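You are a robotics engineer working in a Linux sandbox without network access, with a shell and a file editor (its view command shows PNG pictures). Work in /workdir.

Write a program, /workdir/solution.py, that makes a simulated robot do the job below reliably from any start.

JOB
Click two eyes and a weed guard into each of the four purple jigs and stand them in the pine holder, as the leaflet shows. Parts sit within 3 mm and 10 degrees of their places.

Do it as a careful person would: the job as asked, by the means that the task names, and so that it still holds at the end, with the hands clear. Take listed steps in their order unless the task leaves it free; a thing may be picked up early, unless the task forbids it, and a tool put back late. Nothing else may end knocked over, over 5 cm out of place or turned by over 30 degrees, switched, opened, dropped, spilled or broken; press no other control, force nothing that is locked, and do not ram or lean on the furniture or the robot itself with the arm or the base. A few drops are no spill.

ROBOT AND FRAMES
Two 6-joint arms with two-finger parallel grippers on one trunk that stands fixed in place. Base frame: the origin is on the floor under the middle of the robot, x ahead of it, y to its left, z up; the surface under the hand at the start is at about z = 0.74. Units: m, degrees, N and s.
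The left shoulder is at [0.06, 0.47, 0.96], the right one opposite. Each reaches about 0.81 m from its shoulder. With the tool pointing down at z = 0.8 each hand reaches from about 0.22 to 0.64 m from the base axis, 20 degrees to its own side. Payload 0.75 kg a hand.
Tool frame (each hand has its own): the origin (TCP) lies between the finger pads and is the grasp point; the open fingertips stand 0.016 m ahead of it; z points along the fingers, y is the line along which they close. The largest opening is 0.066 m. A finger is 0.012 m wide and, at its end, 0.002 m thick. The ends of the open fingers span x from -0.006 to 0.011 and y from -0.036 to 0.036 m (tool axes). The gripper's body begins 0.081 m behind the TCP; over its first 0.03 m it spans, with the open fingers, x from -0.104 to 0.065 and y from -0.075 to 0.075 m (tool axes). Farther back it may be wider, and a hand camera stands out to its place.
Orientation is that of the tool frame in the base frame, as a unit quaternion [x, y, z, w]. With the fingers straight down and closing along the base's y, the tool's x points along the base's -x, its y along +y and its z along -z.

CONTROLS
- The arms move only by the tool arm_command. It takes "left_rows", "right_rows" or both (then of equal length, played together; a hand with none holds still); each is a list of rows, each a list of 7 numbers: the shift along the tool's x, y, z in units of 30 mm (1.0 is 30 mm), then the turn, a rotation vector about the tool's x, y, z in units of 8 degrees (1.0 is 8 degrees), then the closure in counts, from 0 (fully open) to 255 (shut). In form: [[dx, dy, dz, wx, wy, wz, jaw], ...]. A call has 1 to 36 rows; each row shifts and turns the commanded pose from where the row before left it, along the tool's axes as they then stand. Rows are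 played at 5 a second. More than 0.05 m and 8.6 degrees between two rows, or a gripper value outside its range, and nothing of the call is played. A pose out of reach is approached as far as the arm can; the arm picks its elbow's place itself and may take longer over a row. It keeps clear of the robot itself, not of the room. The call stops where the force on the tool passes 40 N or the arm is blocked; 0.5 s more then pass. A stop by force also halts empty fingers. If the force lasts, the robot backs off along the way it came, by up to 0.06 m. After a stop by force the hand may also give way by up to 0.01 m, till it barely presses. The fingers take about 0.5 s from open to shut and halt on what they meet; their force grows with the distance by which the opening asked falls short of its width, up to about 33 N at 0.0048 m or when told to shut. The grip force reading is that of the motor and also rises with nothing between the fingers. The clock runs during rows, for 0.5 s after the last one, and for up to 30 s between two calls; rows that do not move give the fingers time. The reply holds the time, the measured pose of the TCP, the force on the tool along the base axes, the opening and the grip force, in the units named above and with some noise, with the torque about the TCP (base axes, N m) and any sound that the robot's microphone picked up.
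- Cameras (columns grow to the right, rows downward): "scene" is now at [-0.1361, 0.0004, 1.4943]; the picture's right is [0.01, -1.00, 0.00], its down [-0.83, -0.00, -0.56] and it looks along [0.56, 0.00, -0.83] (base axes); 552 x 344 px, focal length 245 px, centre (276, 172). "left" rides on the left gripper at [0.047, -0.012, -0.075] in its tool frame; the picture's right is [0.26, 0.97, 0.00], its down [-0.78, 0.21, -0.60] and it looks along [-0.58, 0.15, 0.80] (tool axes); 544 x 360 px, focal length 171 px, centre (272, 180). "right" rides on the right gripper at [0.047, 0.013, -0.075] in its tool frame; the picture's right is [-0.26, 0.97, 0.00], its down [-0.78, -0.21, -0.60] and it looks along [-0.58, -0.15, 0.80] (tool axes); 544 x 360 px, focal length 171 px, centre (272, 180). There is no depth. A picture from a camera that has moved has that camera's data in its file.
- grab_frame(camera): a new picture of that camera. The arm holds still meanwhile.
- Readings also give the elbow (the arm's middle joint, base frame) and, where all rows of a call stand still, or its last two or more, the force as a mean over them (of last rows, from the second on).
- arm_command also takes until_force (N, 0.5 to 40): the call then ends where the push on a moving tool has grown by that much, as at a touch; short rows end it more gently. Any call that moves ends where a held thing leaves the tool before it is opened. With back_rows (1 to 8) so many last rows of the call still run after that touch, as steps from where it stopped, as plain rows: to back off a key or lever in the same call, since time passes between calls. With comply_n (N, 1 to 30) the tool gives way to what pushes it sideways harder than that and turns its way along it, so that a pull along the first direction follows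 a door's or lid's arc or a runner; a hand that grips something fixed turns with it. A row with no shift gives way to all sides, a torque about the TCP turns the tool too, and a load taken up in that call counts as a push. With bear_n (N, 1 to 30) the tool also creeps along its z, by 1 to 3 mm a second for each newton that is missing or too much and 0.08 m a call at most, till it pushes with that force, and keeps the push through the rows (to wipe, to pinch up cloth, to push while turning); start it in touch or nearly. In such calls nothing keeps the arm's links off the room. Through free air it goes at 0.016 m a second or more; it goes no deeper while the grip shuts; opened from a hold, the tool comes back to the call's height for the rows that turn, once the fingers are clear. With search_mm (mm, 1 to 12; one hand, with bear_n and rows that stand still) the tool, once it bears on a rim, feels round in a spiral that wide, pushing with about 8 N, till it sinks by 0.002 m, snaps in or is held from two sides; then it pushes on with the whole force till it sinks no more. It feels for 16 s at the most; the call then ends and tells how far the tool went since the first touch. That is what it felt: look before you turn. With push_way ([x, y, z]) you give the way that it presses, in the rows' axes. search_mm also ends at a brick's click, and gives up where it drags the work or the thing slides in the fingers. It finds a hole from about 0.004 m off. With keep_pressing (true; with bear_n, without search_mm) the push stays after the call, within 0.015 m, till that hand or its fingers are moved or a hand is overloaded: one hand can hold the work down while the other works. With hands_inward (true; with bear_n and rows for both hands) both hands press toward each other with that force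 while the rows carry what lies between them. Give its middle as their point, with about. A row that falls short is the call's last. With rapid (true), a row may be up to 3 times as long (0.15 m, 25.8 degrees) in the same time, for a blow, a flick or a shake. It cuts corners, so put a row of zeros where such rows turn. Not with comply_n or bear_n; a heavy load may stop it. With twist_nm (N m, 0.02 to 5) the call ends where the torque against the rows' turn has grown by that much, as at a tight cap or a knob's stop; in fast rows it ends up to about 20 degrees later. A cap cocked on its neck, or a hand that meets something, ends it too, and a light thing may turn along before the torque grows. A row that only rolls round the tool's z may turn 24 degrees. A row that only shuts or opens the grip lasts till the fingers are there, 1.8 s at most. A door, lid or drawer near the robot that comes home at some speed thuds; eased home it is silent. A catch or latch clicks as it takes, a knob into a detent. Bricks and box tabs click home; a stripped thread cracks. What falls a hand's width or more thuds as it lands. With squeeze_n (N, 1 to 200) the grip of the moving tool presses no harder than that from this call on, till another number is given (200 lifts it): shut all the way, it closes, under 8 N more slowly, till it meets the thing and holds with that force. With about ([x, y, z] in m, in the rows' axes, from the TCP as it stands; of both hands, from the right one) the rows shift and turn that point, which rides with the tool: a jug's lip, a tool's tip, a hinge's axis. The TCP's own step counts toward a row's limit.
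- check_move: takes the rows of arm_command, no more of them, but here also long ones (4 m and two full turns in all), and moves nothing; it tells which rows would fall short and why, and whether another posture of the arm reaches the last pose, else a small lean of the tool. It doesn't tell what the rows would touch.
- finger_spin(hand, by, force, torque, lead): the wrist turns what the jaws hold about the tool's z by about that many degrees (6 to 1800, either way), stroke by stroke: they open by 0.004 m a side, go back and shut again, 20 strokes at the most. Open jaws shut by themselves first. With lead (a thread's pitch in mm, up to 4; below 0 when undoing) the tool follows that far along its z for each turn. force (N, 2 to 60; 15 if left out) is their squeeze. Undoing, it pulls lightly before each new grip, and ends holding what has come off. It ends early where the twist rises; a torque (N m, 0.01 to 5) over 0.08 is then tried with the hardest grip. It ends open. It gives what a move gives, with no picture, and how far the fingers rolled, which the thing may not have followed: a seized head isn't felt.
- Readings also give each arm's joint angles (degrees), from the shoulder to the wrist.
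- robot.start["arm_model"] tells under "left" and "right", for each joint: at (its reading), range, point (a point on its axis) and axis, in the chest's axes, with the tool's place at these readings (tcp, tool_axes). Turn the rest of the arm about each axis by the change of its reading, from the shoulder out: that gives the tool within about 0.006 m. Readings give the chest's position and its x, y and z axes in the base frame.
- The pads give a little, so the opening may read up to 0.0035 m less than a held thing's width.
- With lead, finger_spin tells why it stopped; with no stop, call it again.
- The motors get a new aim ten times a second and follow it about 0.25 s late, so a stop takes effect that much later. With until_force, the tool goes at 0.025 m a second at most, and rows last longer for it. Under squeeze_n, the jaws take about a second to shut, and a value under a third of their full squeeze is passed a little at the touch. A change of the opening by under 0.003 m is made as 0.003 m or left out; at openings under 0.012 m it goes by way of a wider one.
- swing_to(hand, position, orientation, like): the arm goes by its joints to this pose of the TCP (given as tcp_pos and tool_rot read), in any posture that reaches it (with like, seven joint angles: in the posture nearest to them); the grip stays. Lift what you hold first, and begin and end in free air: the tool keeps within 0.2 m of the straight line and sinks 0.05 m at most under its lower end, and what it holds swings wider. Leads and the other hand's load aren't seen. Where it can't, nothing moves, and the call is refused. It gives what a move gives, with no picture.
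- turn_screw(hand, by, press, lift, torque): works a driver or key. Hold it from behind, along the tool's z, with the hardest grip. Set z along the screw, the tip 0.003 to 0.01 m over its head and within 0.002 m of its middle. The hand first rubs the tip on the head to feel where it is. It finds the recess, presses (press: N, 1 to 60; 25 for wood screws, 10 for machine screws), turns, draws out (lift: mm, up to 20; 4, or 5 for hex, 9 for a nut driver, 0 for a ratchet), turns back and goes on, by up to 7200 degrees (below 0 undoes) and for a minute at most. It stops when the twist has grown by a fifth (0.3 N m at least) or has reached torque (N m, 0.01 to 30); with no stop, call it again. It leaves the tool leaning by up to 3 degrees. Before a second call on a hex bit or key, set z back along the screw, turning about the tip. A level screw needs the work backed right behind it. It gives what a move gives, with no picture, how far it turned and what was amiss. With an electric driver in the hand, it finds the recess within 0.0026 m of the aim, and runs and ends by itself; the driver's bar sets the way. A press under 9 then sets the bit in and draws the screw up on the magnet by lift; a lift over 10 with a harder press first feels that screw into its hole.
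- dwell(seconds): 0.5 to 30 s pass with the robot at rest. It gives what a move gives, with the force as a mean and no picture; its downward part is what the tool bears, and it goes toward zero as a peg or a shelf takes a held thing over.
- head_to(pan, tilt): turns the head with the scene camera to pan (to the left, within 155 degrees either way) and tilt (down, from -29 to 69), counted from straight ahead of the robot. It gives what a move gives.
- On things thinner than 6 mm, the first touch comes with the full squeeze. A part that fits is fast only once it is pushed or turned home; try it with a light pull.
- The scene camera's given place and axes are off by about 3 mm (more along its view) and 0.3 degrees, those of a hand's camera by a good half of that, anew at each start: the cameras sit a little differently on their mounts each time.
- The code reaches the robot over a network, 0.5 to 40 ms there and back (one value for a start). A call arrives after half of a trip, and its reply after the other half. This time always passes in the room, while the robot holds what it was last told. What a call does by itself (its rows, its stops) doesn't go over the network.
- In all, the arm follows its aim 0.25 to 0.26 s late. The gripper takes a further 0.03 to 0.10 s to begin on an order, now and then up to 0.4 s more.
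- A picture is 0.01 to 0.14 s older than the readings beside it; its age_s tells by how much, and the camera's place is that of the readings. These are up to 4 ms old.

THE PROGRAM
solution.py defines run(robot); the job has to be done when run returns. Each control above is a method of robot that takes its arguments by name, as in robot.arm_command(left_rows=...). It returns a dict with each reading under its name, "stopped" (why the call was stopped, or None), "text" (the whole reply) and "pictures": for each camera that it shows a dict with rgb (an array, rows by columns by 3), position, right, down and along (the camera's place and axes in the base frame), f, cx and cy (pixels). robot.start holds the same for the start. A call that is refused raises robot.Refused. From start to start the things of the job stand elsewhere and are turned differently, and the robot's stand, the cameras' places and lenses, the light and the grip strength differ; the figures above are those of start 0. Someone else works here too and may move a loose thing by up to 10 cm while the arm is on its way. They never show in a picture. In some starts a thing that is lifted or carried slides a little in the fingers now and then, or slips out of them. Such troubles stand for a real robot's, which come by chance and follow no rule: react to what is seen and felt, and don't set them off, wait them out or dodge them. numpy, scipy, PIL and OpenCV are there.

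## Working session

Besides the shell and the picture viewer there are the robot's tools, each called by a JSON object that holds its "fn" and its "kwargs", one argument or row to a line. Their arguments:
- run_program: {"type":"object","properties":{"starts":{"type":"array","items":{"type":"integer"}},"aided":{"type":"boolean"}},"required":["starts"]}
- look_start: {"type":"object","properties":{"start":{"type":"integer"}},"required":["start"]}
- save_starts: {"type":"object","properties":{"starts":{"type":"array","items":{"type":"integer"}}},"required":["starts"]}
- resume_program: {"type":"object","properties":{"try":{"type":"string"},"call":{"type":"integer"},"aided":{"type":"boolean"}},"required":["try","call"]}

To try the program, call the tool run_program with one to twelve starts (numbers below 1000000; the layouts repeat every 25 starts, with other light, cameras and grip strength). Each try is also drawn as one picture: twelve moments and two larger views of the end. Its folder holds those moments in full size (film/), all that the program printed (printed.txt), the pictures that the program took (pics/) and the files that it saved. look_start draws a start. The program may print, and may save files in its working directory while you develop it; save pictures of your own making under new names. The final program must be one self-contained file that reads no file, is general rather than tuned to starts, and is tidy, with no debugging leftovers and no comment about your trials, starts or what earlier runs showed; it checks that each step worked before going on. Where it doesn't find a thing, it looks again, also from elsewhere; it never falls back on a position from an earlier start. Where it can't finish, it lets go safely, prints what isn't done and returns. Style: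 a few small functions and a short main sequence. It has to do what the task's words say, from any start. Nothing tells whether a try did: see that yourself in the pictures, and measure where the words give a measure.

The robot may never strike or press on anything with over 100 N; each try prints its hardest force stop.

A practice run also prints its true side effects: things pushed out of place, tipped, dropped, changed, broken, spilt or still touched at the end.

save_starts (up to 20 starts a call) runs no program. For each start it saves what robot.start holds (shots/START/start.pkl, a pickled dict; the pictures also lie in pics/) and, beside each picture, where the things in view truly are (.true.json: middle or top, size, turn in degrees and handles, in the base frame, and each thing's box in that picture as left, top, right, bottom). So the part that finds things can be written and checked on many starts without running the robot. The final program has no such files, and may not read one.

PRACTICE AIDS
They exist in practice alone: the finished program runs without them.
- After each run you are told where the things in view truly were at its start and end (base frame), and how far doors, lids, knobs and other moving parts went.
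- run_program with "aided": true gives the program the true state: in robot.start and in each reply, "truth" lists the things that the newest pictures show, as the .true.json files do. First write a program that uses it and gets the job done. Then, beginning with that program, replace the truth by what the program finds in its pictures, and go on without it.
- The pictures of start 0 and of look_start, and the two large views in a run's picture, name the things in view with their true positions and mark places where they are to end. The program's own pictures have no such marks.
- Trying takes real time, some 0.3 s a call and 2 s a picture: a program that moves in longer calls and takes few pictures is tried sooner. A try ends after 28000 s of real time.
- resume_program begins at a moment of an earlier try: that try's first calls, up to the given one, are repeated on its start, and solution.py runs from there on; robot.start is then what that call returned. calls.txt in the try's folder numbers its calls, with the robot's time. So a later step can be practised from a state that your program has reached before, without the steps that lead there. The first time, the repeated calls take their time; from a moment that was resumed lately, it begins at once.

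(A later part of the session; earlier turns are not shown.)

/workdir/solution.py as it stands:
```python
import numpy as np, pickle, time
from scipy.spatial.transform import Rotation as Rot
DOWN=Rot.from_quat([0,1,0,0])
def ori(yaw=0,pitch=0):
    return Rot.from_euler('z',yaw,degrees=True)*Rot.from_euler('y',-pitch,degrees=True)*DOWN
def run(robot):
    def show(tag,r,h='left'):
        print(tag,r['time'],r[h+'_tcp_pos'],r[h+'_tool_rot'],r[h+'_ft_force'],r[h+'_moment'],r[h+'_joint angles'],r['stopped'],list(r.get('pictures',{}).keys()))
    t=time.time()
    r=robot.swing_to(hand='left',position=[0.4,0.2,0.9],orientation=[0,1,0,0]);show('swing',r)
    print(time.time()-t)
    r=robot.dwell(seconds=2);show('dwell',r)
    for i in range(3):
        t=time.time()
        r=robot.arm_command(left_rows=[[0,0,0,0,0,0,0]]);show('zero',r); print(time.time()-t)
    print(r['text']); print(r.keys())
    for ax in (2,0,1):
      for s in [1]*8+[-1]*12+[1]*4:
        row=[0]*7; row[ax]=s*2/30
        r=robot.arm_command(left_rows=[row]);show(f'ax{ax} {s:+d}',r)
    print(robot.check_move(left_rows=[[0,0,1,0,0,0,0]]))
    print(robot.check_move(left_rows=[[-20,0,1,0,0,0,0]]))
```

{"fn": "run_program", "kwargs": {
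  "starts": [0]
}}

```text
start 0: the program ran to its end; ended at 60 s after 79 calls; force stops 0; side effects: none; picture: runs/005_start0/film.png
truly, at the start (base frame, m): pine jig holder middle [0.471, -0.002, 0.756], turned -11.0 degrees; musky jig middle [0.408, 0.306, 0.764], turned -68.0 degrees; musky jig middle [0.45, 0.317, 0.764], turned -73.0 degrees; musky jig middle [0.495, 0.339, 0.764], turned -66.0 degrees; musky jig middle [0.537, 0.349, 0.764], turned -71.0 degrees; stem eye middle [0.425, -0.233, 0.763], turned -78.0 degrees; stem eye middle [0.479, -0.221, 0.763], turned -78.0 degrees; stem eye middle [0.434, -0.272, 0.763], turned -78.0 degrees; stem eye middle [0.488, -0.26, 0.763], turned -78.0 degrees; long weed guard middle [0.556, -0.244, 0.785], turned -78.0 degrees; stem eye middle [0.442, -0.311, 0.763], turned -78.0 degrees; stem eye middle [0.496, -0.3, 0.763], turned -78.0 degrees; long weed guard middle [0.565, -0.287, 0.785], turned -78.0 degrees; stem eye middle [0.451, -0.35, 0.763], turned -78.0 degrees; stem eye middle [0.505, -0.339, 0.763], turned -78.0 degrees; long weed guard middle [0.574, -0.33, 0.785], turned -78.0 degrees
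truly, at the end (base frame, m): pine jig holder middle [0.471, -0.002, 0.756], turned -11.0 degrees; musky jig middle [0.408, 0.306, 0.764], turned -68.0 degrees; musky jig middle [0.45, 0.317, 0.764], turned -73.0 degrees; musky jig middle [0.495, 0.339, 0.764], turned -66.0 degrees; musky jig middle [0.537, 0.349, 0.764], turned -71.0 degrees; stem eye middle [0.425, -0.233, 0.763], turned -78.0 degrees; stem eye middle [0.479, -0.221, 0.763], turned -78.0 degrees; stem eye middle [0.434, -0.272, 0.763], turned -78.0 degrees; stem eye middle [0.488, -0.26, 0.763], turned -78.0 degrees; long weed guard middle [0.556, -0.244, 0.785], turned -78.0 degrees; stem eye middle [0.442, -0.311, 0.763], turned -78.0 degrees; stem eye middle [0.496, -0.3, 0.763], turned -78.0 degrees; long weed guard middle [0.565, -0.287, 0.785], turned -78.0 degrees; stem eye middle [0.451, -0.35, 0.763], turned -78.0 degrees; stem eye middle [0.505, -0.339, 0.763], turned -78.0 degrees; long weed guard middle [0.574, -0.33, 0.785], turned -78.0 degrees
2.6, -5.3] [-0.19, -0.19, -0.02] [37.2, 21.0, 0.0, 95.8, 0.0, 65.5, 37.1] None []
ax1 -1 50.6 [0.3965, 0.2117, 0.8854] [0.001, 1.0, 0.01, -0.014] [-3.8, 3.5, -5.5] [-0.19, -0.18, -0.04] [37.5, 21.0, 0.0, 95.6, 0.0, 65.6, 37.4] None []
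ax1 -1 51.4 [0.3966, 0.2094, 0.8871] [0.001, 1.0, 0.01, -0.012] [-5.8, 4.4, -4.4] [-0.18, -0.18, -0.04] [37.7, 21.0, 0.0, 95.2, 0.0, 65.7, 37.6] None []
ax1 -1 52.1 [0.3971, 0.2089, 0.8881] [0.001, 1.0, 0.01, -0.012] [-5.2, 4.0, -4.0] [-0.17, -0.22, -0.02] [37.7, 20.9, 0.0, 95.0, 0.0, 65.9, 37.6] None []
ax1 -1 52.9 [0.3978, 0.2064, 0.8904] [0.001, 1.0, 0.008, -0.01] [-6.8, 5.7, -2.1] [-0.19, -0.22, 0.0] [38.0, 20.9, 0.0, 94.5, 0.0, 66.1, 37.8] None []
ax1 -1 53.6 [0.398, 0.2032, 0.892] [0.001, 1.0, 0.006, -0.008] [-6.7, 7.1, -1.8] [-0.18, -0.15, -0.01] [38.3, 20.9, 0.0, 94.1, 0.0, 66.1, 38.1] None []
ax1 -1 54.4 [0.3973, 0.2022, 0.8922] [0.001, 1.0, 0.006, -0.008] [-5.8, 5.7, -1.8] [-0.07, -0.14, -0.05] [38.5, 20.9, 0.0, 94.1, 0.0, 66.1, 38.3] None []
ax1 -1 55.1 [0.3973, 0.1999, 0.8937] [0.001, 1.0, 0.005, -0.006] [-8.9, 7.8, -1.3] [-0.15, -0.23, 0.02] [38.7, 21.0, 0.0, 93.8, 0.0, 66.2, 38.6] None []
ax1 -1 55.8 [0.3978, 0.1973, 0.8949] [0.001, 1.0, 0.004, -0.005] [-9.4, 8.4, -2.0] [-0.16, -0.18, -0.03] [38.9, 21.1, 0.0, 93.3, 0.0, 66.4, 38.8] None []
ax1 -1 56.6 [0.3982, 0.1959, 0.8947] [0.001, 1.0, 0.004, -0.005] [-10.6, 8.9, -1.6] [-0.17, -0.19, -0.06] [39.0, 21.3, 0.0, 93.0, 0.0, 66.5, 38.9] None []
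ax1 +1 57.3 [0.3982, 0.1958, 0.8948] [0.001, 1.0, 0.004, -0.005] [-3.7, 3.7, -0.3] [-0.04, -0.03, -0.02] [39.0, 21.4, 0.0, 92.9, 0.0, 66.5, 38.9] None []
ax1 +1 58.0 [0.3982, 0.1958, 0.8947] [0.001, 1.0, 0.004, -0.005] [0.7, -1.1, 2.6] [0.1, 0.11, 0.05] [39.0, 21.4, 0.0, 92.9, 0.0, 66.5, 38.9] None []
ax1 +1 58.8 [0.3984, 0.1975, 0.8936] [0.0, 1.0, 0.005, -0.006] [4.6, -4.9, 2.9] [0.12, 0.22, 0.0] [38.8, 21.4, 0.0, 93.1, 0.0, 66.5, 38.7] None []
ax1 +1 59.5 [0.3987, 0.1995, 0.8923] [0.0, 1.0, 0.006, -0.007] [5.1, -5.1, 2.7] [0.14, 0.22, 0.03] [38.6, 21.4, 0.0, 93.4, 0.0, 66.4, 38.5] None []
{'stopped': None, 'text': 'every row is in reach', 'every row is in reach': '', 'pictures': {}}
{'stopped': None, 'text': 'left hand would fall short: row 1 (row 1: the arm is stretched; short by 0.411 m and 0.0 degrees; no clear posture reaches the last pose from here)', 'left hand would fall short': 'row 1 (row 1: the arm is stretched; short by 0.411 m and 0.0 degrees; no clear posture reaches the last pose from here)', 'pictures': {}}
```

```bash
cd /workdir; d=$(ls -d runs/* | tail -1); echo $d; ls $d/pics | wc -l; cat $d/printed.txt | cut -c1-330 | tr -d ','
```

```text
runs/005_start0
6
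swing 1.4 [0.3973 0.2004 0.8823] [0.0 1.0 0.013 -0.015] [11.7 -9.2 -2.0] [0.15 0.18 0.03] [38.7 22.7 0.0 93.4 -0.1 66.2 38.6] None []
1.1187610626220703
dwell 3.9 [0.3974 0.2012 0.8825] [0.001 1.0 0.012 -0.016] [5.6 -5.5 -4.3] [-0.07 -0.22 -0.02] [38.5 22.6 0.0 93.6 0.1 66.2 38.4] None []
zero 4.7 [0.3974 0.2013 0.8826] [0.001 1.0 0.012 -0.016] [6.0 -6.3 -3.6] [-0.14 -0.21 -0.05] [38.5 22.5 0.0 93.6 0.1 66.2 38.4] None []
0.3657658100128174
zero 5.4 [0.3974 0.2014 0.8827] [0.001 1.0 0.012 -0.016] [5.4 -5.0 -3.2] [-0.07 -0.23 -0.01] [38.5 22.5 0.0 93.6 0.1 66.2 38.3] None []
0.43059849739074707
zero 6.2 [0.3974 0.2014 0.8828] [0.0 1.0 0.012 -0.016] [4.4 -4.7 -3.3] [-0.06 -0.21 0.02] [38.5 22.5 0.0 93.6 0.1 66.2 38.3] None []
0.6757118701934814
time: 6.2
left_tcp_pos: [0.3974 0.2014 0.8828]
left_tool_rot: [0.0 1.0 0.012 -0.016]
left_ft_force: [4.4 -4.7 -3.3]
left_mean force: [5.59 -4.98 -3.32]
left_moment: [-0.06 -0.21 0.02]
left_width: 0.0659
left_grip_force: 0.0
left_joint angles: [38.5 22.5 0.0 93.6 0.1 66.2 38.3]
left_elbow: [0.193 0.3641 1.2139]
right_tcp_pos: [0.4122 -0.2907 1.0209]
right_tool_rot: [-0.001 1.0 -0.002 -0.005]
right_ft_force: [-0.3 -0.7 -1.0]
right_mean force: [-0.68 -0.19 -0.1]
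right_moment: [-0.05 -0.03 0.0]
right_width: 0.0659
right_grip_force: 0.0
right_joint angles: [26.9 7.6 0.0 87.9 0.1 85.1 26.8]
right_elbow: [0.148 -0.4248 1.2488]
left joints allow a turn about the tool's z of: [210.0 -130.0]
chest position: [-0.0 -0.0001 0.96]
chest axes: [[1.0 0.0 0.0] [0.0 1.0 0.0] [0.0 0.0 1.0]]
head pan tilt: [0.3 56.1]
dict_keys(['stopped' 'text' 'time' 'left_tcp_pos' 'left_tool_rot' 'left_ft_force' 'left_mean force' 'left_moment' 'left_width' 'left_grip_force' 'left_joint angles' 'left_elbow' 'right_tcp_pos' 'right_tool_rot' 'right_ft_force' 'right_mean force' 'right_moment' 'right_width' 'right_grip_force' 'right_joint ang
ax2 +1 6.9 [0.3973 0.2015 0.8829] [0.001 1.0 0.012 -0.016] [9.7 -7.7 -1.1] [0.2 0.17 0.03] [38.5 22.5 0.0 93.6 0.1 66.2 38.3] None []
ax2 +1 7.6 [0.3979 0.2011 0.8828] [0.001 1.0 0.01 -0.014] [7.7 -6.7 -0.5] [0.16 0.18 -0.04] [38.5 22.5 0.0 93.7 0.1 66.0 38.3] None []
ax2 +1 8.4 [0.3975 0.2017 0.8816] [0.001 1.0 0.01 -0.014] [8.4 -8.1 0.6] [0.2 0.19 -0.01] [38.5 22.5 0.0 93.9 0.1 65.7 38.3] None []
ax2 +1 9.1 [0.3978 0.2015 0.8811] [0.001 1.0 0.01 -0.013] [6.9 -7.3 1.1] [0.24 0.14 0.03] [38.5 22.4 0.0 94.0 0.1 65.4 38.3] None []
ax2 +1 9.8 [0.3975 0.2015 0.8803] [0.001 1.0 0.01 -0.012] [8.0 -6.1 1.6] [0.21 0.19 0.0] [38.5 22.4 0.0 94.2 0.1 65.2 38.3] None []
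ax2 +1 10.6 [0.3981 0.2011 0.8798] [0.001 1.0 0.008 -0.01] [6.3 -4.9 1.3] [0.17 0.19 -0.03] [38.5 22.4 0.0 94.4 0.1 64.7 38.3] None []
ax2 +1 11.3 [0.3986 0.2007 0.8796] [0.001 1.0 0.007 -0.01] [4.3 -3.2 1.8] [0.18 0.19 -0.05] [38.5 22.4 0.0 94.4 0.1 64.5 38.3] None []
ax2 +1 12.1 [0.3985 0.2006 0.8782] [0.001 1.0 0.005 -0.008] [5.3 -4.4 3.4] [0.18 0.2 0.0] [38.5 22.4 0.0 94.7 0.1 64.0 38.3] None []
ax2 -1 12.8 [0.3984 0.2007 0.8781] [0.001 1.0 0.006 -0.008] [3.8 -1.7 -0.4] [-0.01 -0.08 0.01] [38.5 22.4 0.0 94.7 0.1 64.0 38.3] None []
ax2 -1 13.6 [0.3977 0.2012 0.878] [0.001 1.0 0.007 -0.01] [-1.5 1.3 -1.5] [-0.14 -0.26 0.01] [38.5 22.4 0.0 94.7 0.1 64.3 38.3] None []
ax2 -1 14.3 [0.3968 0.202 0.8781] [0.001 1.0 0.009 -0.012] [-2.7 1.9 -2.5] [-0.12 -0.27 0.0] [38.5 22.4 0.0 94.7 0.1 64.6 38.3] None []
ax2 -1 15.0 [0.3959 0.2028 0.8786] [0.001 1.0 0.011 -0.015] [-5.8 4.5 -3.9] [-0.16 -0.23 0.02] [38.5 22.4 0.0 94.6 0.1 65.1 38.3] None []
ax2 -1 15.8 [0.3958 0.2029 0.8789] [0.001 1.0 0.011 -0.015] [-2.4 0.9 -3.6] [-0.15 -0.23 0.0] [38.5 22.4 0.0 94.6 0.1 65.2 38.3] None []
ax2 -1 16.5 [0.3955 0.2032 0.8791] [0.001 1.0 0.012 -0.016] [-1.2 0.5 -5.1] [-0.12 -0.22 0.02] [38.5 22.4 0.0 94.6 0.1 65.4 38.3] None []
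ax2 -1 17.4 [0.3952 0.2034 0.8801] [0.0 1.0 0.013 -0.017] [-0.1 0.2 -3.6] [-0.04 0.0 0.02] [38.4 22.4 0.0 94.4 0.1 65.8 38.3] None []
ax2 -1 18.1 [0.3954 0.2033 0.8803] [0.0 1.0 0.013 -0.017] [1.1 -1.6 -4.0] [-0.19 -0.19 0.08] [38.4 22.4 0.0 94.3 0.1 65.8 38.3] None []
ax2 -1 18.8 [0.3947 0.2039 0.8808] [0.0 1.0 0.015 -0.019] [-0.2 0.2 -7.1] [-0.2 -0.18 0.04] [38.4 22.3 0.0 94.3 0.1 66.2 38.3] None []
ax2 -1 19.6 [0.3945 0.2042 0.882] [0.0 1.0 0.016 -0.021] [-1.0 0.7 -6.8] [-0.17 -0.18 0.01] [38.4 22.3 0.0 94.1 0.1 66.6 38.3] None []
ax2 -1 20.3 [0.3949 0.2041 0.8839] [0.0 1.0 0.016 -0.021] [-0.3 0.6 -8.0] [-0.24 -0.15 0.06] [38.4 22.2 0.0 93.8 0.1 67.0 38.3] None []
ax2 -1 21.1 [0.3946 0.2042 0.8856] [0.0 1.0 0.016 -0.021] [-2.0 0.7 -6.6] [-0.18 -0.21 0.01] [38.4 22.0 0.0 93.8 0.1 67.3 38.3] None []
ax2 +1 21.8 [0.3947 0.2041 0.8861] [0.0 1.0 0.016 -0.021] [2.4 -1.8 -4.3] [0.11 0.19 0.01] [38.4 22.0 0.0 93.7 0.1 67.3 38.3] None []
ax2 +1 22.5 [0.3953 0.2036 0.8864] [0.0 1.0 0.014 -0.019] [2.8 -3.6 -3.3] [0.09 0.24 0.0] [38.4 22.0 0.0 93.7 0.1 67.1 38.3] None []
ax2 +1 23.3 [0.3969 0.2026 0.8863] [0.0 1.0 0.011 -0.016] [7.2 -5.6 -0.4] [0.14 0.21 0.03] [38.4 22.0 0.0 93.7 0.1 66.6 38.3] None []
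ax2 +1 24.0 [0.3976 0.2019 0.8864] [0.0 1.0 0.011 -0.014] [5.6 -5.0 0.3] [0.13 0.25 0.02] [38.4 22.0 0.0 93.7 0.1 66.3 38.3] None []
ax0 +1 24.8 [0.3976 0.2018 0.8864] [0.0 1.0 0.01 -0.013] [6.8 -4.4 -1.1] [0.14 0.24 -0.02] [38.4 21.9 0.0 93.7 0.1 66.3 38.3] None []
ax0 +1 25.5 [0.3959 0.2027 0.8846] [0.0 1.0 0.011 -0.015] [10.6 -7.9 0.0] [0.12 0.26 0.0] [38.5 21.9 0.0 94.2 0.1 66.0 38.4] None []
ax0 +1 26.2 [0.393 0.2023 0.8825] [0.0 1.0 0.012 -0.017] [11.4 -8.5 -1.2] [0.13 0.24 -0.03] [38.8 21.9 0.0 94.6 0.1 65.9 38.6] None []
ax0 +1 27.0 [0.391 0.2019 0.883] [0.0 1.0 0.013 -0.016] [11.9 -7.6 -1.5] [0.08 0.14 0.03] [39.0 21.7 0.0 94.9 0.1 65.8 38.8] None []
ax0 +1 27.7 [0.3887 0.202 0.8829] [0.0 1.0 0.013 -0.016] [11.1 -8.1 -2.3] [0.12 0.17 0.0] [39.2 21.4 0.0 95.4 0.1 65.7 39.0] None []
ax0 +1 28.4 [0.3864 0.2022 0.8824] [0.0 1.0 0.013 -0.016] [11.2 -8.8 -1.8] [0.11 0.19 0.01] [39.3 21.1 0.0 95.9 0.1 65.5 39.2] None []
ax0 +1 29.2 [0.3843 0.2023 0.8838] [0.0 1.0 0.013 -0.016] [10.7 -8.5 -1.8] [0.13 0.26 0.0] [39.5 20.7 0.0 96.3 0.1 65.4 39.4] None []
ax0 +1 29.9 [0.3823 0.2036 0.8825] [0.0 1.0 0.013 -0.016] [11.2 -8.0 -1.0] [0.14 0.22 -0.05] [39.6 20.4 0.0 97.1 0.1 65.0 39.4] None []
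ax0 -1 30.7 [0.3822 0.2036 0.8826] [0.0 1.0 0.013 -0.016] [2.8 -2.2 -3.9] [-0.02 0.01 -0.03] [39.6 20.4 0.0 97.1 0.1 65.0 39.4] None []
ax0 -1 31.4 [0.3823 0.2035 0.8828] [0.0 1.0 0.013 -0.016] [-3.6 2.4 -4.8] [0.0 0.02 0.05] [39.6 20.4 0.0 97.1 0.1 65.0 39.4] None []
ax0 -1 32.1 [0.3845 0.2024 0.8849] [0.0 1.0 0.01 -0.013] [-5.0 3.0 -4.9] [-0.18 -0.2 0.04] [39.5 20.3 0.0 96.6 0.1 65.0 39.4] None []
ax0 -1 32.9 [0.3865 0.2018 0.8871] [0.0 1.0 0.01 -0.011] [-5.6 3.9 -3.5] [-0.17 -0.17 0.05] [39.4 20.3 0.0 96.1 0.1 65.3 39.3] None []
ax0 -1 33.6 [0.3885 0.201 0.8895] [0.0 1.0 0.008 -0.009] [-8.6 5.4 -3.0] [-0.14 -0.15 0.04] [39.3 20.3 0.0 95.6 0.1 65.5 39.2] None []
ax0 -1 34.4 [0.3907 0.2009 0.8913] [0.0 1.0 0.006 -0.008] [-8.1 6.0 -1.4] [-0.2 -0.22 0.08] [39.1 20.3 0.0 95.3 0.1 65.6 39.0] None []
ax0 -1 35.1 [0.393 0.2016 0.8921] [0.0 1.0 0.005 -0.007] [-8.2 6.1 -1.2] [-0.2 -0.19 0.0] [38.9 20.4 0.0 95.1 0.1 65.6 38.8] None []
ax0 -1 35.9 [0.3956 0.2008 0.8944] [0.0 1.0 0.003 -0.004] [-10.3 7.4 -1.9] [-0.2 -0.16 0.0] [38.7 20.4 0.0 94.4 0.1 65.8 38.6] None []
ax0 -1 36.6 [0.3973 0.2012 0.8942] [0.0 1.0 0.003 -0.005] [-10.4 7.6 -1.0] [-0.19 -0.24 0.08] [38.5 20.7 0.0 94.1 0.1 66.0 38.4] None []
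ax0 -1 37.3 [0.3996 0.2021 0.8954] [0.001 1.0 0.003 -0.005] [-9.7 7.8 -0.6] [-0.24 -0.19 0.0] [38.3 20.8 0.0 93.7 0.1 66.3 38.1] None []
ax0 -1 38.1 [0.4016 0.2015 0.895] [0.001 1.0 0.003 -0.005] [-9.9 7.8 -1.1] [-0.21 -0.19 0.04] [38.2 21.1 0.0 93.2 0.1 66.5 38.0] None []
ax0 -1 38.8 [0.4035 0.2011 0.8948] [0.001 1.0 0.003 -0.005] [-10.6 7.4 -1.4] [-0.19 -0.16 0.02] [38.0 21.5 0.0 92.7 0.1 66.6 37.9] None []
ax0 +1 39.5 [0.4036 0.201 0.8949] [0.0 1.0 0.003 -0.005] [-4.1 2.6 1.0] [-0.07 -0.02 0.04] [38.0 21.5 0.0 92.7 0.1 66.6 37.9] None []
ax0 +1 40.3 [0.4036 0.2011 0.8948] [0.0 1.0 0.003 -0.005] [2.0 -1.3 2.2] [0.07 0.14 0.03] [38.0 21.5 0.0 92.7 0.1 66.6 37.9] None []
ax0 +1 41.0 [0.4029 0.2005 0.8946] [0.001 1.0 0.005 -0.006] [4.9 -3.9 3.0] [0.02 0.05 -0.02] [38.1 21.5 0.0 92.7 0.1 66.6 38.0] None []
ax0 +1 41.8 [0.4003 0.2016 0.8916] [0.001 1.0 0.006 -0.008] [6.4 -4.2 1.9] [0.16 0.21 -0.02] [38.2 21.5 0.0 93.4 0.1 66.4 38.1] None []
ax1 +1 42.5 [0.3989 0.2028 0.8897] [0.001 1.0 0.008 -0.01] [7.7 -5.8 1.5] [0.15 0.22 0.02] [38.3 21.5 0.0 93.8 0.1 66.2 38.1] None []
ax1 +1 43.2 [0.3982 0.2032 0.8888] [0.001 1.0 0.008 -0.01] [6.5 -6.8 0.8] [0.12 0.18 0.06] [38.2 21.5 0.0 94.0 0.1 66.1 38.1] None []
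ax1 +1 44.0 [0.3976 0.2057 0.887] [0.0 1.0 0.01 -0.012] [7.5 -6.9 0.1] [0.16 0.2 0.08] [38.0 21.5 0.0 94.4 0.1 66.0 37.9] None []
ax1 +1 44.7 [0.3967 0.2083 0.8846] [0.0 1.0 0.011 -0.015] [9.9 -8.9 0.1] [0.13 0.19 0.04] [37.8 21.4 0.0 94.9 0.1 65.8 37.7] None []
ax1 +1 45.5 [0.3962 0.2105 0.8833] [0.0 1.0 0.013 -0.017] [10.9 -9.0 -2.4] [0.16 0.19 0.02] [37.6 21.4 0.0 95.2 0.1 65.8 37.5] None []
ax1 +1 46.2 [0.3966 0.2124 0.8827] [0.0 1.0 0.013 -0.017] [11.4 -9.6 -1.1] [0.14 0.25 0.04] [37.4 21.3 0.0 95.5 0.1 65.7 37.3] None []
ax1 +1 47.0 [0.3967 0.2137 0.8823] [0.0 1.0 0.013 -0.017] [10.8 -9.3 -1.3] [0.16 0.23 0.07] [37.3 21.3 0.0 95.6 0.0 65.6 37.2] None []
ax1 +1 47.7 [0.3968 0.2166 0.8821] [0.0 1.0 0.013 -0.017] [10.8 -9.4 -2.2] [0.13 0.21 0.02] [36.9 21.1 0.0 96.2 0.0 65.3 36.8] None []
ax1 -1 48.4 [0.3968 0.2167 0.8822] [0.0 1.0 0.013 -0.017] [4.6 -3.2 -4.1] [-0.05 -0.03 0.02] [36.9 21.0 0.0 96.2 0.0 65.3 36.8] None []
ax1 -1 49.2 [0.3966 0.2163 0.8824] [0.0 1.0 0.013 -0.017] [0.1 -0.1 -4.9] [-0.18 -0.16 0.01] [37.0 21.0 0.0 96.2 0.0 65.3 36.8] None []
ax1 -1 49.9 [0.3964 0.2142 0.8838] [0.0 1.0 0.012 -0.016] [-3.8 2.6 -5.3] [-0.19 -0.19 -0.02] [37.2 21.0 0.0 95.8 0.0 65.5 37.1] None []
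ax1 -1 50.6 [0.3965 0.2117 0.8854] [0.001 1.0 0.01 -0.014] [-3.8 3.5 -5.5] [-0.19 -0.18 -0.04] [37.5 21.0 0.0 95.6 0.0 65.6 37.4] None []
ax1 -1 51.4 [0.3966 0.2094 0.8871] [0.001 1.0 0.01 -0.012] [-5.8 4.4 -4.4] [-0.18 -0.18 -0.04] [37.7 21.0 0.0 95.2 0.0 65.7 37.6] None []
ax1 -1 52.1 [0.3971 0.2089 0.8881] [0.001 1.0 0.01 -0.012] [-5.2 4.0 -4.0] [-0.17 -0.22 -0.02] [37.7 20.9 0.0 95.0 0.0 65.9 37.6] None []
ax1 -1 52.9 [0.3978 0.2064 0.8904] [0.001 1.0 0.008 -0.01] [-6.8 5.7 -2.1] [-0.19 -0.22 0.0] [38.0 20.9 0.0 94.5 0.0 66.1 37.8] None []
ax1 -1 53.6 [0.398 0.2032 0.892] [0.001 1.0 0.006 -0.008] [-6.7 7.1 -1.8] [-0.18 -0.15 -0.01] [38.3 20.9 0.0 94.1 0.0 66.1 38.1] None []
ax1 -1 54.4 [0.3973 0.2022 0.8922] [0.001 1.0 0.006 -0.008] [-5.8 5.7 -1.8] [-0.07 -0.14 -0.05] [38.5 20.9 0.0 94.1 0.0 66.1 38.3] None []
ax1 -1 55.1 [0.3973 0.1999 0.8937] [0.001 1.0 0.005 -0.006] [-8.9 7.8 -1.3] [-0.15 -0.23 0.02] [38.7 21.0 0.0 93.8 0.0 66.2 38.6] None []
ax1 -1 55.8 [0.3978 0.1973 0.8949] [0.001 1.0 0.004 -0.005] [-9.4 8.4 -2.0] [-0.16 -0.18 -0.03] [38.9 21.1 0.0 93.3 0.0 66.4 38.8] None []
ax1 -1 56.6 [0.3982 0.1959 0.8947] [0.001 1.0 0.004 -0.005] [-10.6 8.9 -1.6] [-0.17 -0.19 -0.06] [39.0 21.3 0.0 93.0 0.0 66.5 38.9] None []
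ax1 +1 57.3 [0.3982 0.1958 0.8948] [0.001 1.0 0.004 -0.005] [-3.7 3.7 -0.3] [-0.04 -0.03 -0.02] [39.0 21.4 0.0 92.9 0.0 66.5 38.9] None []
ax1 +1 58.0 [0.3982 0.1958 0.8947] [0.001 1.0 0.004 -0.005] [0.7 -1.1 2.6] [0.1 0.11 0.05] [39.0 21.4 0.0 92.9 0.0 66.5 38.9] None []
ax1 +1 58.8 [0.3984 0.1975 0.8936] [0.0 1.0 0.005 -0.006] [4.6 -4.9 2.9] [0.12 0.22 0.0] [38.8 21.4 0.0 93.1 0.0 66.5 38.7] None []
ax1 +1 59.5 [0.3987 0.1995 0.8923] [0.0 1.0 0.006 -0.007] [5.1 -5.1 2.7] [0.14 0.22 0.03] [38.6 21.4 0.0 93.4 0.0 66.4 38.5] None []
{'stopped': None 'text': 'every row is in reach' 'every row is in reach': '' 'pictures': {}}
{'stopped': None 'text': 'left hand would fall short: row 1 (row 1: the arm is stretched; short by 0.411 m and 0.0 degrees; no clear posture reaches the last pose from here)' 'left hand would fall short': 'row 1 (row 1: the arm is stretched; short by 0.411 m and 0.0 degrees; no clear posture reaches the last pose from here)' 
```

```bash
cd /workdir; cat > kin.py <<'E'
import numpy as np, pickle, time
from scipy.spatial.transform import Rotation as Rot
def pose(p,R):
    T=np.eye(4); T[:3,:3]=R; T[:3,3]=p; return T
def rv(v): return Rot.from_rotvec(v).as_matrix()
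def logr(R): return Rot.from_matrix(R).as_rotvec()
DOWN=np.diag([-1.,1,-1])
def ori(yaw=0,pitch=0,spin=0):
    return rv([0,0,np.radians(yaw)])@rv([0,-np.radians(pitch),0])@rv([0,0,np.radians(spin)])@DOWN
USED=[0,1,3,4,5,6]
class Kin:
    def __init__(s,start,hand):
        m=start['arm_model'][hand]
        s.q0=np.radians(m['at'])[USED]; s.pt=np.array(m['point'])[USED]+[0,0,0.96]
        a=np.array(m['axis'])[USED]; s.ax=a/np.linalg.norm(a,axis=1)[:,None]
        s.lim=np.radians(m['range'])[USED]
        s.T0=pose(np.array(m['tcp'])+[0,0,0.96],Rot.from_matrix(np.array(m['tool_axes']).T).as_matrix())
    def fk(s,q,jac=False):
        T=np.eye(4); A=[];P=[]
        for a,p,d in zip(s.ax,s.pt,q-s.q0):
            A.append(T[:3,:3]@a); P.append(T[:3,:3]@p+T[:3,3])
            R=rv(a*d); T=T@pose(p-R@p,R)
        T=T@s.T0
        if not jac: return T
        A=np.array(A);P=np.array(P)
        return T,np.vstack([np.cross(A,T[:3,3]-P).T,A.T])
    def ik(s,T,q):
        q=np.array(q,float)
        for i in range(40):
            F,J=s.fk(q,True)
            e=np.r_[T[:3,3]-F[:3,3],logr(T[:3,:3]@F[:3,:3].T)]
            if np.abs(e).max()<1e-6: break
            d=np.linalg.solve(J.T@J+1e-5*np.eye(6),J.T@e); q+=d*min(1,0.3/np.abs(d).max())
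        return q
def rpose(r,h): return pose(r[h+'_tcp_pos'],Rot.from_quat(r[h+'_tool_rot']).as_matrix())
def rq(r,h): return np.radians(r[h+'_joint angles'])[USED]
def row(A,B,jaw):
    D=np.linalg.inv(A)@B
    return list(map(float,np.r_[D[:3,3]/0.03,np.degrees(logr(D[:3,:3]))/8,jaw]))
E
cat kin.py > solution.py; cat >> solution.py <<'E'
def run(robot):
    log=[]
    for h,p,R in [('left',[0.4,0.2,0.9],ori()),('right',[0.33,-0.02,0.93],ori(60,80))]:
        K=Kin(robot.start,h)
        if h=='right': robot.swing_to(hand='left',position=[0.35,0.45,0.95],orientation=[0,1,0,0])
        C=pose(p,R)
        r=robot.swing_to(hand=h,position=p,orientation=list(Rot.from_matrix(R).as_quat()))
        c0=K.ik(C,rq(r,h)); c=c0.copy()
        def rec(r,c): log.append(dict(h=h,c=c.copy(),r={k:v for k,v in r.items() if k.startswith(h) or k=='time'}))
        rec(r,c)
        step=np.radians([0.1,0.1,0.15,0.15,0.15,0.15])
        for s in [1]*20+[0]*3+[-1]*40+[0]*3+[1]*25:
            c=c+s*step; N=K.fk(c)
            r=robot.arm_command(**{h+'_rows':[row(C,N,0)]}); C=N; rec(r,c)
    pickle.dump((robot.start['arm_model'],log),open('log.pkl','wb'))
E
```

```text
(no output)
```

{"fn": "run_program", "kwargs": {
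  "starts": [0]
}}

```text
start 0: the program ran to its end; ended at 143 s after 185 calls; force stops 0; side effects: none; picture: runs/006_start0/film.png
truly, at the start (base frame, m): pine jig holder middle [0.471, -0.002, 0.756], turned -11.0 degrees; musky jig middle [0.408, 0.306, 0.764], turned -68.0 degrees; musky jig middle [0.45, 0.317, 0.764], turned -73.0 degrees; musky jig middle [0.495, 0.339, 0.764], turned -66.0 degrees; musky jig middle [0.537, 0.349, 0.764], turned -71.0 degrees; stem eye middle [0.425, -0.233, 0.763], turned -78.0 degrees; stem eye middle [0.479, -0.221, 0.763], turned -78.0 degrees; stem eye middle [0.434, -0.272, 0.763], turned -78.0 degrees; stem eye middle [0.488, -0.26, 0.763], turned -78.0 degrees; long weed guard middle [0.556, -0.244, 0.785], turned -78.0 degrees; stem eye middle [0.442, -0.311, 0.763], turned -78.0 degrees; stem eye middle [0.496, -0.3, 0.763], turned -78.0 degrees; long weed guard middle [0.565, -0.287, 0.785], turned -78.0 degrees; stem eye middle [0.451, -0.35, 0.763], turned -78.0 degrees; stem eye middle [0.505, -0.339, 0.763], turned -78.0 degrees; long weed guard middle [0.574, -0.33, 0.785], turned -78.0 degrees
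truly, at the end (base frame, m): pine jig holder middle [0.471, -0.002, 0.756], turned -11.0 degrees; musky jig middle [0.408, 0.306, 0.764], turned -68.0 degrees; musky jig middle [0.45, 0.317, 0.764], turned -73.0 degrees; musky jig middle [0.495, 0.339, 0.764], turned -66.0 degrees; musky jig middle [0.537, 0.349, 0.764], turned -71.0 degrees; stem eye middle [0.425, -0.233, 0.763], turned -78.0 degrees; stem eye middle [0.434, -0.272, 0.763], turned -78.0 degrees; jig board middle [0.464, 0.328, 0.747], turned -70.0 degrees; eye and guard board middle [0.502, -0.278, 0.752], turned -78.0 degrees; jig leaflet middle [0.758, 0.078, 0.873], turned -90.0 degrees
```

```bash
cd /workdir; d=$(ls -d runs/* | tail -1); ls $d; python3 -c "import matplotlib; print(matplotlib.__version__)"; python3 -c "import cv2,scipy,numpy; print(cv2.__version__,scipy.__version__,numpy.__version__)"
```

```text
calls.txt
film
film.png
log.pkl
pics
printed.txt
solution.py
4.12.0 1.16.1 2.3.5Traceback (most recent call last):
  File "<string>", line 1, in <module>
    import matplotlib; print(matplotlib.__version__)
    ^^^^^^^^^^^^^^^^^
ModuleNotFoundError: No module named 'matplotlib'
```

```bash
cd /workdir; cat > plt.py <<'E'
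import cv2,numpy as np
COL=[(200,60,0),(0,0,220),(0,150,0),(0,140,200),(160,0,160),(90,90,90)]
def panel(series,title='',w=300,h=200,line=True):
    im=np.full((h,w,3),255,np.uint8)
    X=np.concatenate([np.asarray(s[0],float) for s in series]);Y=np.concatenate([np.asarray(s[1],float) for s in series])
    x0,x1,y0,y1=X.min(),X.max()+1e-9,Y.min(),Y.max()+1e-9
    f=lambda x,y:(int(40+(x-x0)/(x1-x0)*(w-48)),int(h-18-(y-y0)/(y1-y0)*(h-36)))
    if y0<0<y1: cv2.line(im,f(x0,0),f(x1,0),(200,200,200))
    for s,c in zip(series,COL*9):
        P=[f(x,y) for x,y in zip(*s)]
        for i,p in enumerate(P):
            cv2.circle(im,p,1,c,-1)
            if line and i: cv2.line(im,P[i-1],p,c,1,cv2.LINE_AA)
    t=lambda s,p:cv2.putText(im,s,p,0,0.38,(0,0,0),1,cv2.LINE_AA)
    t(title,(60,11));t('%.3g'%y1,(0,22));t('%.3g'%y0,(0,h-18));t('%.3g'%x0,(30,h-4));t('%.3g'%x1,(w-40,h-4))
    cv2.rectangle(im,(0,0),(w-1,h-1),(180,180,180));return im
def grid(ps,cols,out):
    while len(ps)%cols: ps.append(np.full_like(ps[0],255))
    cv2.imwrite(out,np.vstack([np.hstack(ps[i:i+cols]) for i in range(0,len(ps),cols)]))
E
cat > an1.py <<'E'
from kin import *; from plt import *
am,log=pickle.load(open('runs/006_start0/log.pkl','rb'))
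ps=[]
for h in ('left','right'):
    K=Kin({'arm_model':am},h); L=[l for l in log if l['h']==h]
    c=np.degrees([l['c'] for l in L]); qr=np.array([rq(l['r'],h) for l in L])
    q=np.array([K.ik(rpose(l['r'],h),a) for l,a in zip(L,qr)])
    print(np.degrees(q-qr).mean(0).round(2),np.degrees(q-qr).std(0).round(3),np.degrees(q[0]).round())
    tau=np.array([K.fk(a,True)[1].T@np.r_[l['r'][h+'_ft_force'],l['r'][h+'_moment']] for l,a in zip(L,q)])
    q=np.degrees(q);qr=np.degrees(qr)
    for j in range(6): ps.append(panel([(c[:,j]-c[0,j],c[:,j]-q[:,j]),(c[:,j]-c[0,j],c[:,j]-qr[:,j])],f'{h} {j} c-q vs c'))
    for j in range(6): ps.append(panel([(c[:,j]-q[:,j],tau[:,j])],f'tau vs c-q',line=False))
grid(ps,6,'pics/a.png')
E
python3 an1.py
```

```text
[-0.   -0.01  0.01  0.01 -0.01 -0.01] [0.037 0.042 0.059 0.056 0.072 0.069] [39. 23. 93. -0. 66. 39.]
[-0.   -0.01  0.02 -0.01 -0.02  0.  ] [0.048 0.042 0.041 0.123 0.079 0.084] [ 58.  22. 126.  -2. -47.   1.]
```

View /workdir/pics/a.png

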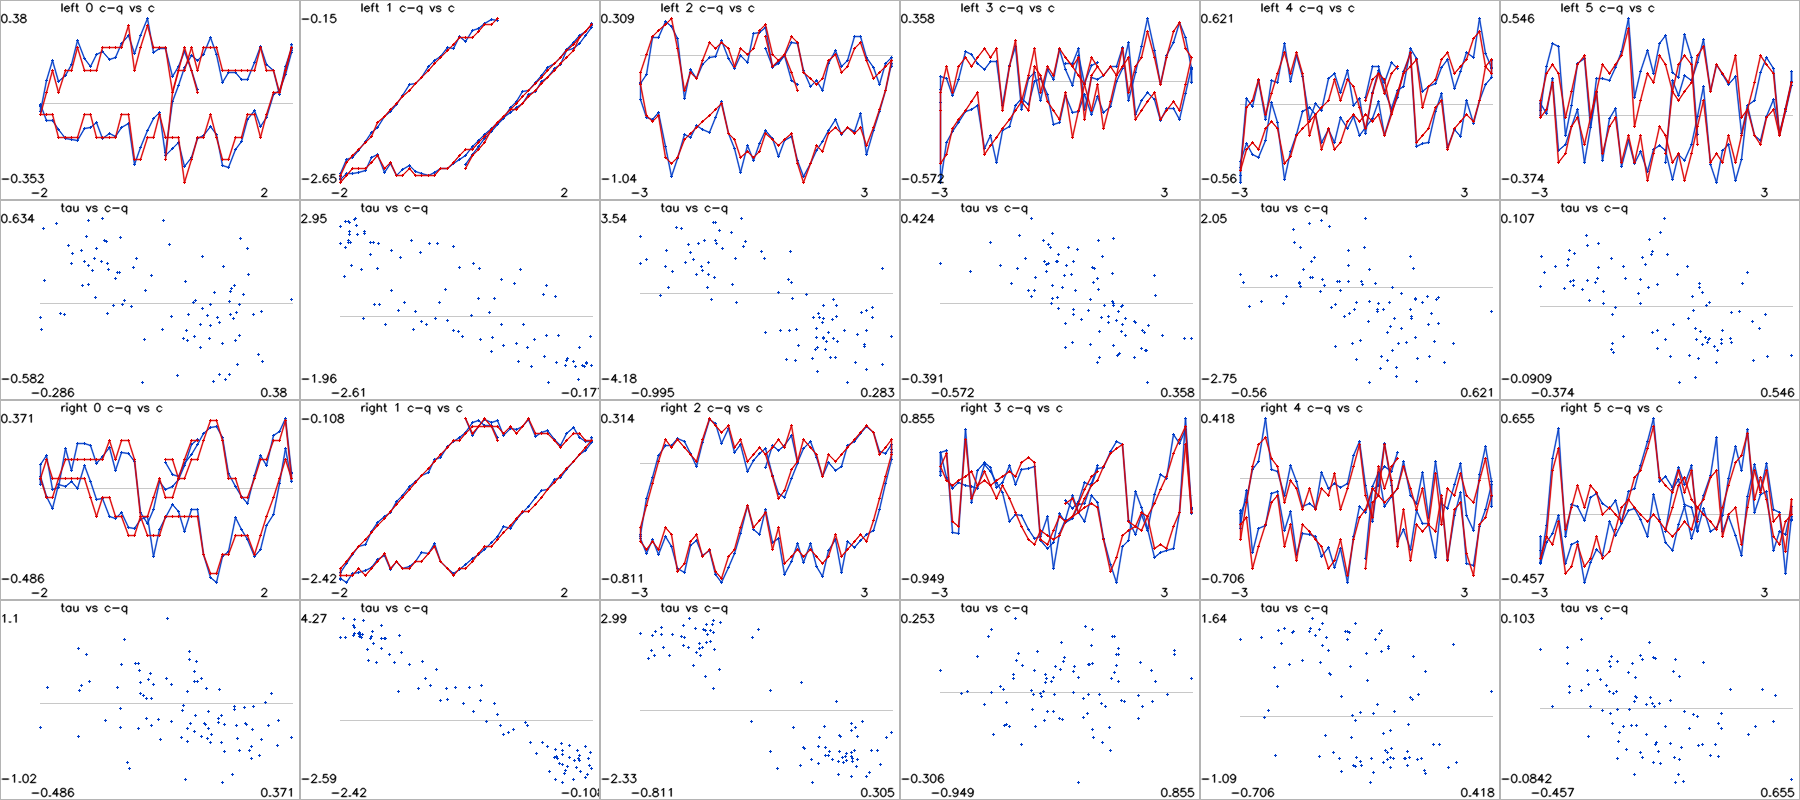

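```bash
cd /workdir; cat kin.py > solution.py; cat >> solution.py <<'E'
def run(robot):
    log=[]
    h,p,R='right',[0.33,-0.02,0.93],ori(60,80)
    K=Kin(robot.start,h)
    robot.swing_to(hand='left',position=[0.35,0.45,0.95],orientation=[0,1,0,0])
    C=pose(p,R)
    r=robot.swing_to(hand=h,position=p,orientation=list(Rot.from_matrix(R).as_quat()))
    c0=K.ik(C,rq(r,h)); c=c0.copy()
    def rec(r,c,j): log.append(dict(h=h,j=j,c=c.copy(),r={k:v for k,v in r.items() if k.startswith(h) or k=='time'}))
    for j,st in ((0,0.06),(2,0.12),(4,0.1)):
        step=np.zeros(6); step[j]=np.radians(st)
        for s in ([1]*25+[-1]*25)*2:
            c=c+s*step; N=K.fk(c)
            r=robot.arm_command(**{h+'_rows':[row(C,N,0)]}); C=N; rec(r,c,j)
    pickle.dump((robot.start['arm_model'],log),open('log.pkl','wb'))
E
cat > an1.py <<'E'
from kin import *; from plt import *
import glob
am,log=pickle.load(open(sorted(glob.glob('runs/*/log.pkl'))[-1],'rb'))
ps=[];h='right'
for J in (0,2,4):
    K=Kin({'arm_model':am},h); L=[l for l in log if l['j']==J]
    c=np.degrees([l['c'] for l in L]); qr=np.array([rq(l['r'],h) for l in L])
    q=np.array([K.ik(rpose(l['r'],h),a) for l,a in zip(L,qr)])
    tau=np.array([K.fk(a,True)[1].T@np.r_[l['r'][h+'_ft_force'],l['r'][h+'_moment']] for l,a in zip(L,q)])
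    q=np.degrees(q);qr=np.degrees(qr);n=np.arange(len(q))
    ps.append(panel([(c[a:a+25,J]-c[0,J],q[a:a+25,J]-c[0,J]) for a in (0,25,50,75)],f'{J} q vs c',450,300))
    ps.append(panel([(q[a:a+25,J]-c[0,J],(c-q)[a:a+25,J]) for a in (0,25,50,75)],f'{J} c-q vs q',450,300))
    ps.append(panel([(n,(q-q[0])[:,j]) for j in range(6) if j!=J],'others',450,300))
    ps.append(panel([(n,tau[:,J])],'tau',450,300))
grid(ps,4,'pics/a.png')
E
```

```text
(no output)
```

{"fn": "run_program", "kwargs": {
  "starts": [0]
}}

```text
start 0: the program ran to its end; ended at 228 s after 302 calls; force stops 0; side effects: none; picture: runs/007_start0/film.png
truly, at the start (base frame, m): pine jig holder middle [0.471, -0.002, 0.756], turned -11.0 degrees; musky jig middle [0.408, 0.306, 0.764], turned -68.0 degrees; musky jig middle [0.45, 0.317, 0.764], turned -73.0 degrees; musky jig middle [0.495, 0.339, 0.764], turned -66.0 degrees; musky jig middle [0.537, 0.349, 0.764], turned -71.0 degrees; stem eye middle [0.425, -0.233, 0.763], turned -78.0 degrees; stem eye middle [0.479, -0.221, 0.763], turned -78.0 degrees; stem eye middle [0.434, -0.272, 0.763], turned -78.0 degrees; stem eye middle [0.488, -0.26, 0.763], turned -78.0 degrees; long weed guard middle [0.556, -0.244, 0.785], turned -78.0 degrees; stem eye middle [0.442, -0.311, 0.763], turned -78.0 degrees; stem eye middle [0.496, -0.3, 0.763], turned -78.0 degrees; long weed guard middle [0.565, -0.287, 0.785], turned -78.0 degrees; stem eye middle [0.451, -0.35, 0.763], turned -78.0 degrees; stem eye middle [0.505, -0.339, 0.763], turned -78.0 degrees; long weed guard middle [0.574, -0.33, 0.785], turned -78.0 degrees
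truly, at the end (base frame, m): pine jig holder middle [0.471, -0.002, 0.756], turned -11.0 degrees; musky jig middle [0.408, 0.306, 0.764], turned -68.0 degrees; musky jig middle [0.45, 0.317, 0.764], turned -73.0 degrees; musky jig middle [0.495, 0.339, 0.764], turned -66.0 degrees; musky jig middle [0.537, 0.349, 0.764], turned -71.0 degrees; stem eye middle [0.425, -0.233, 0.763], turned -78.0 degrees; stem eye middle [0.434, -0.272, 0.763], turned -78.0 degrees; jig board middle [0.464, 0.328, 0.747], turned -70.0 degrees; eye and guard board middle [0.502, -0.278, 0.752], turned -78.0 degrees; jig leaflet middle [0.758, 0.078, 0.873], turned -90.0 degrees
```

```bash
cd /workdir; python3 an1.py
```

```text
(no output)
```

View /workdir/pics/a.png

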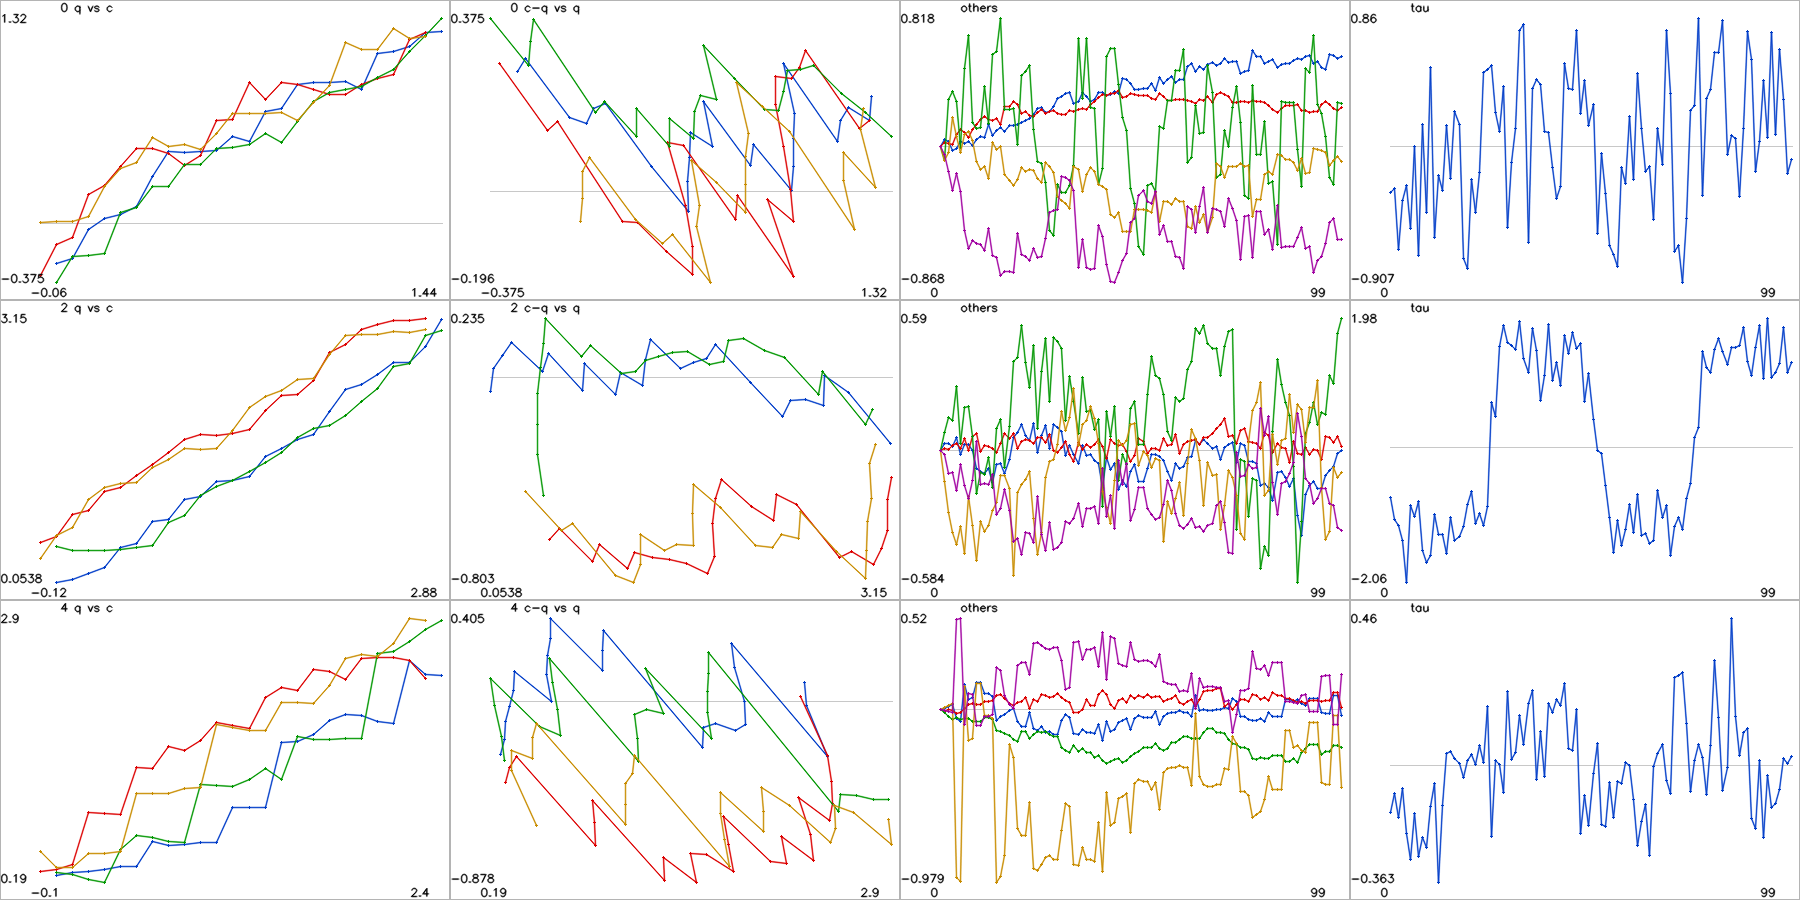

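```bash
cd /workdir; cat kin.py > solution.py; cat >> solution.py <<'E'
def run(robot):
    log=[]
    h,p,R='right',[0.33,-0.02,0.93],ori(60,80)
    K=Kin(robot.start,h)
    robot.swing_to(hand='left',position=[0.35,0.45,0.95],orientation=[0,1,0,0])
    C=pose(p,R)
    r=robot.swing_to(hand=h,position=p,orientation=list(Rot.from_matrix(R).as_quat()))
    def rec(r,j): log.append(dict(h=h,j=j,r={k:v for k,v in r.items() if k.startswith(h) or k=='time'}))
    Z=[0]*7
    def X(a): return [a/30,0,0,0,0,0,0]
    for i in range(15): rec(robot.dwell(seconds=0.5),'dwell')
    for i in range(15): rec(robot.arm_command(right_rows=[Z]),'zero')
    for a in (0.01,0.1,0.5):
        for i in range(16): rec(robot.arm_command(right_rows=[X(a*(-1)**i)]),f'alt{a}')
    for i in range(16): rec(robot.arm_command(right_rows=[X(0.5*(-1)**i)]+[Z]*5),'hold')
    for i in range(16): rec(robot.arm_command(right_rows=[X(0.05*(-1)**i)]*10),'slow')
    for i in range(16): rec(robot.arm_command(right_rows=[X(0.5*(-1)**i)],until_force=30),'until')
    for i in range(16): rec(robot.arm_command(right_rows=[X(5*(-1)**i)]),'big')
    for i in range(16): rec(robot.arm_command(right_rows=[X(5*(-1)**i)]+[Z]*5),'bighold')
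    for i in range(16): rec(robot.swing_to(hand=h,position=p,orientation=list(Rot.from_matrix(R).as_quat())),'swing')
    pickle.dump((robot.start['arm_model'],log),open('log.pkl','wb'))
E
cat > an1.py <<'E'
from kin import *; from plt import *
import glob
am,log=pickle.load(open(sorted(glob.glob('runs/*/log.pkl'))[-1],'rb'))
ps=[];h='right';K=Kin({'arm_model':am},h)
for J in dict.fromkeys(l['j'] for l in log):
    L=[l for l in log if l['j']==J]
    qr=np.array([rq(l['r'],h) for l in L])
    q=np.degrees([K.ik(rpose(l['r'],h),a) for l,a in zip(L,qr)]);n=np.arange(len(q))
    p=np.array([l['r']['right_tcp_pos'] for l in L])*1000
    ps.append(panel([(n,(p-p[0])[:,j]) for j in range(3)],J+' xyz mm'))
    ps.append(panel([(n,(q-q[0])[:,j]) for j in range(6)],J+' q'))
grid(ps,6,'pics/a.png')
E
```

```text
(no output)
```

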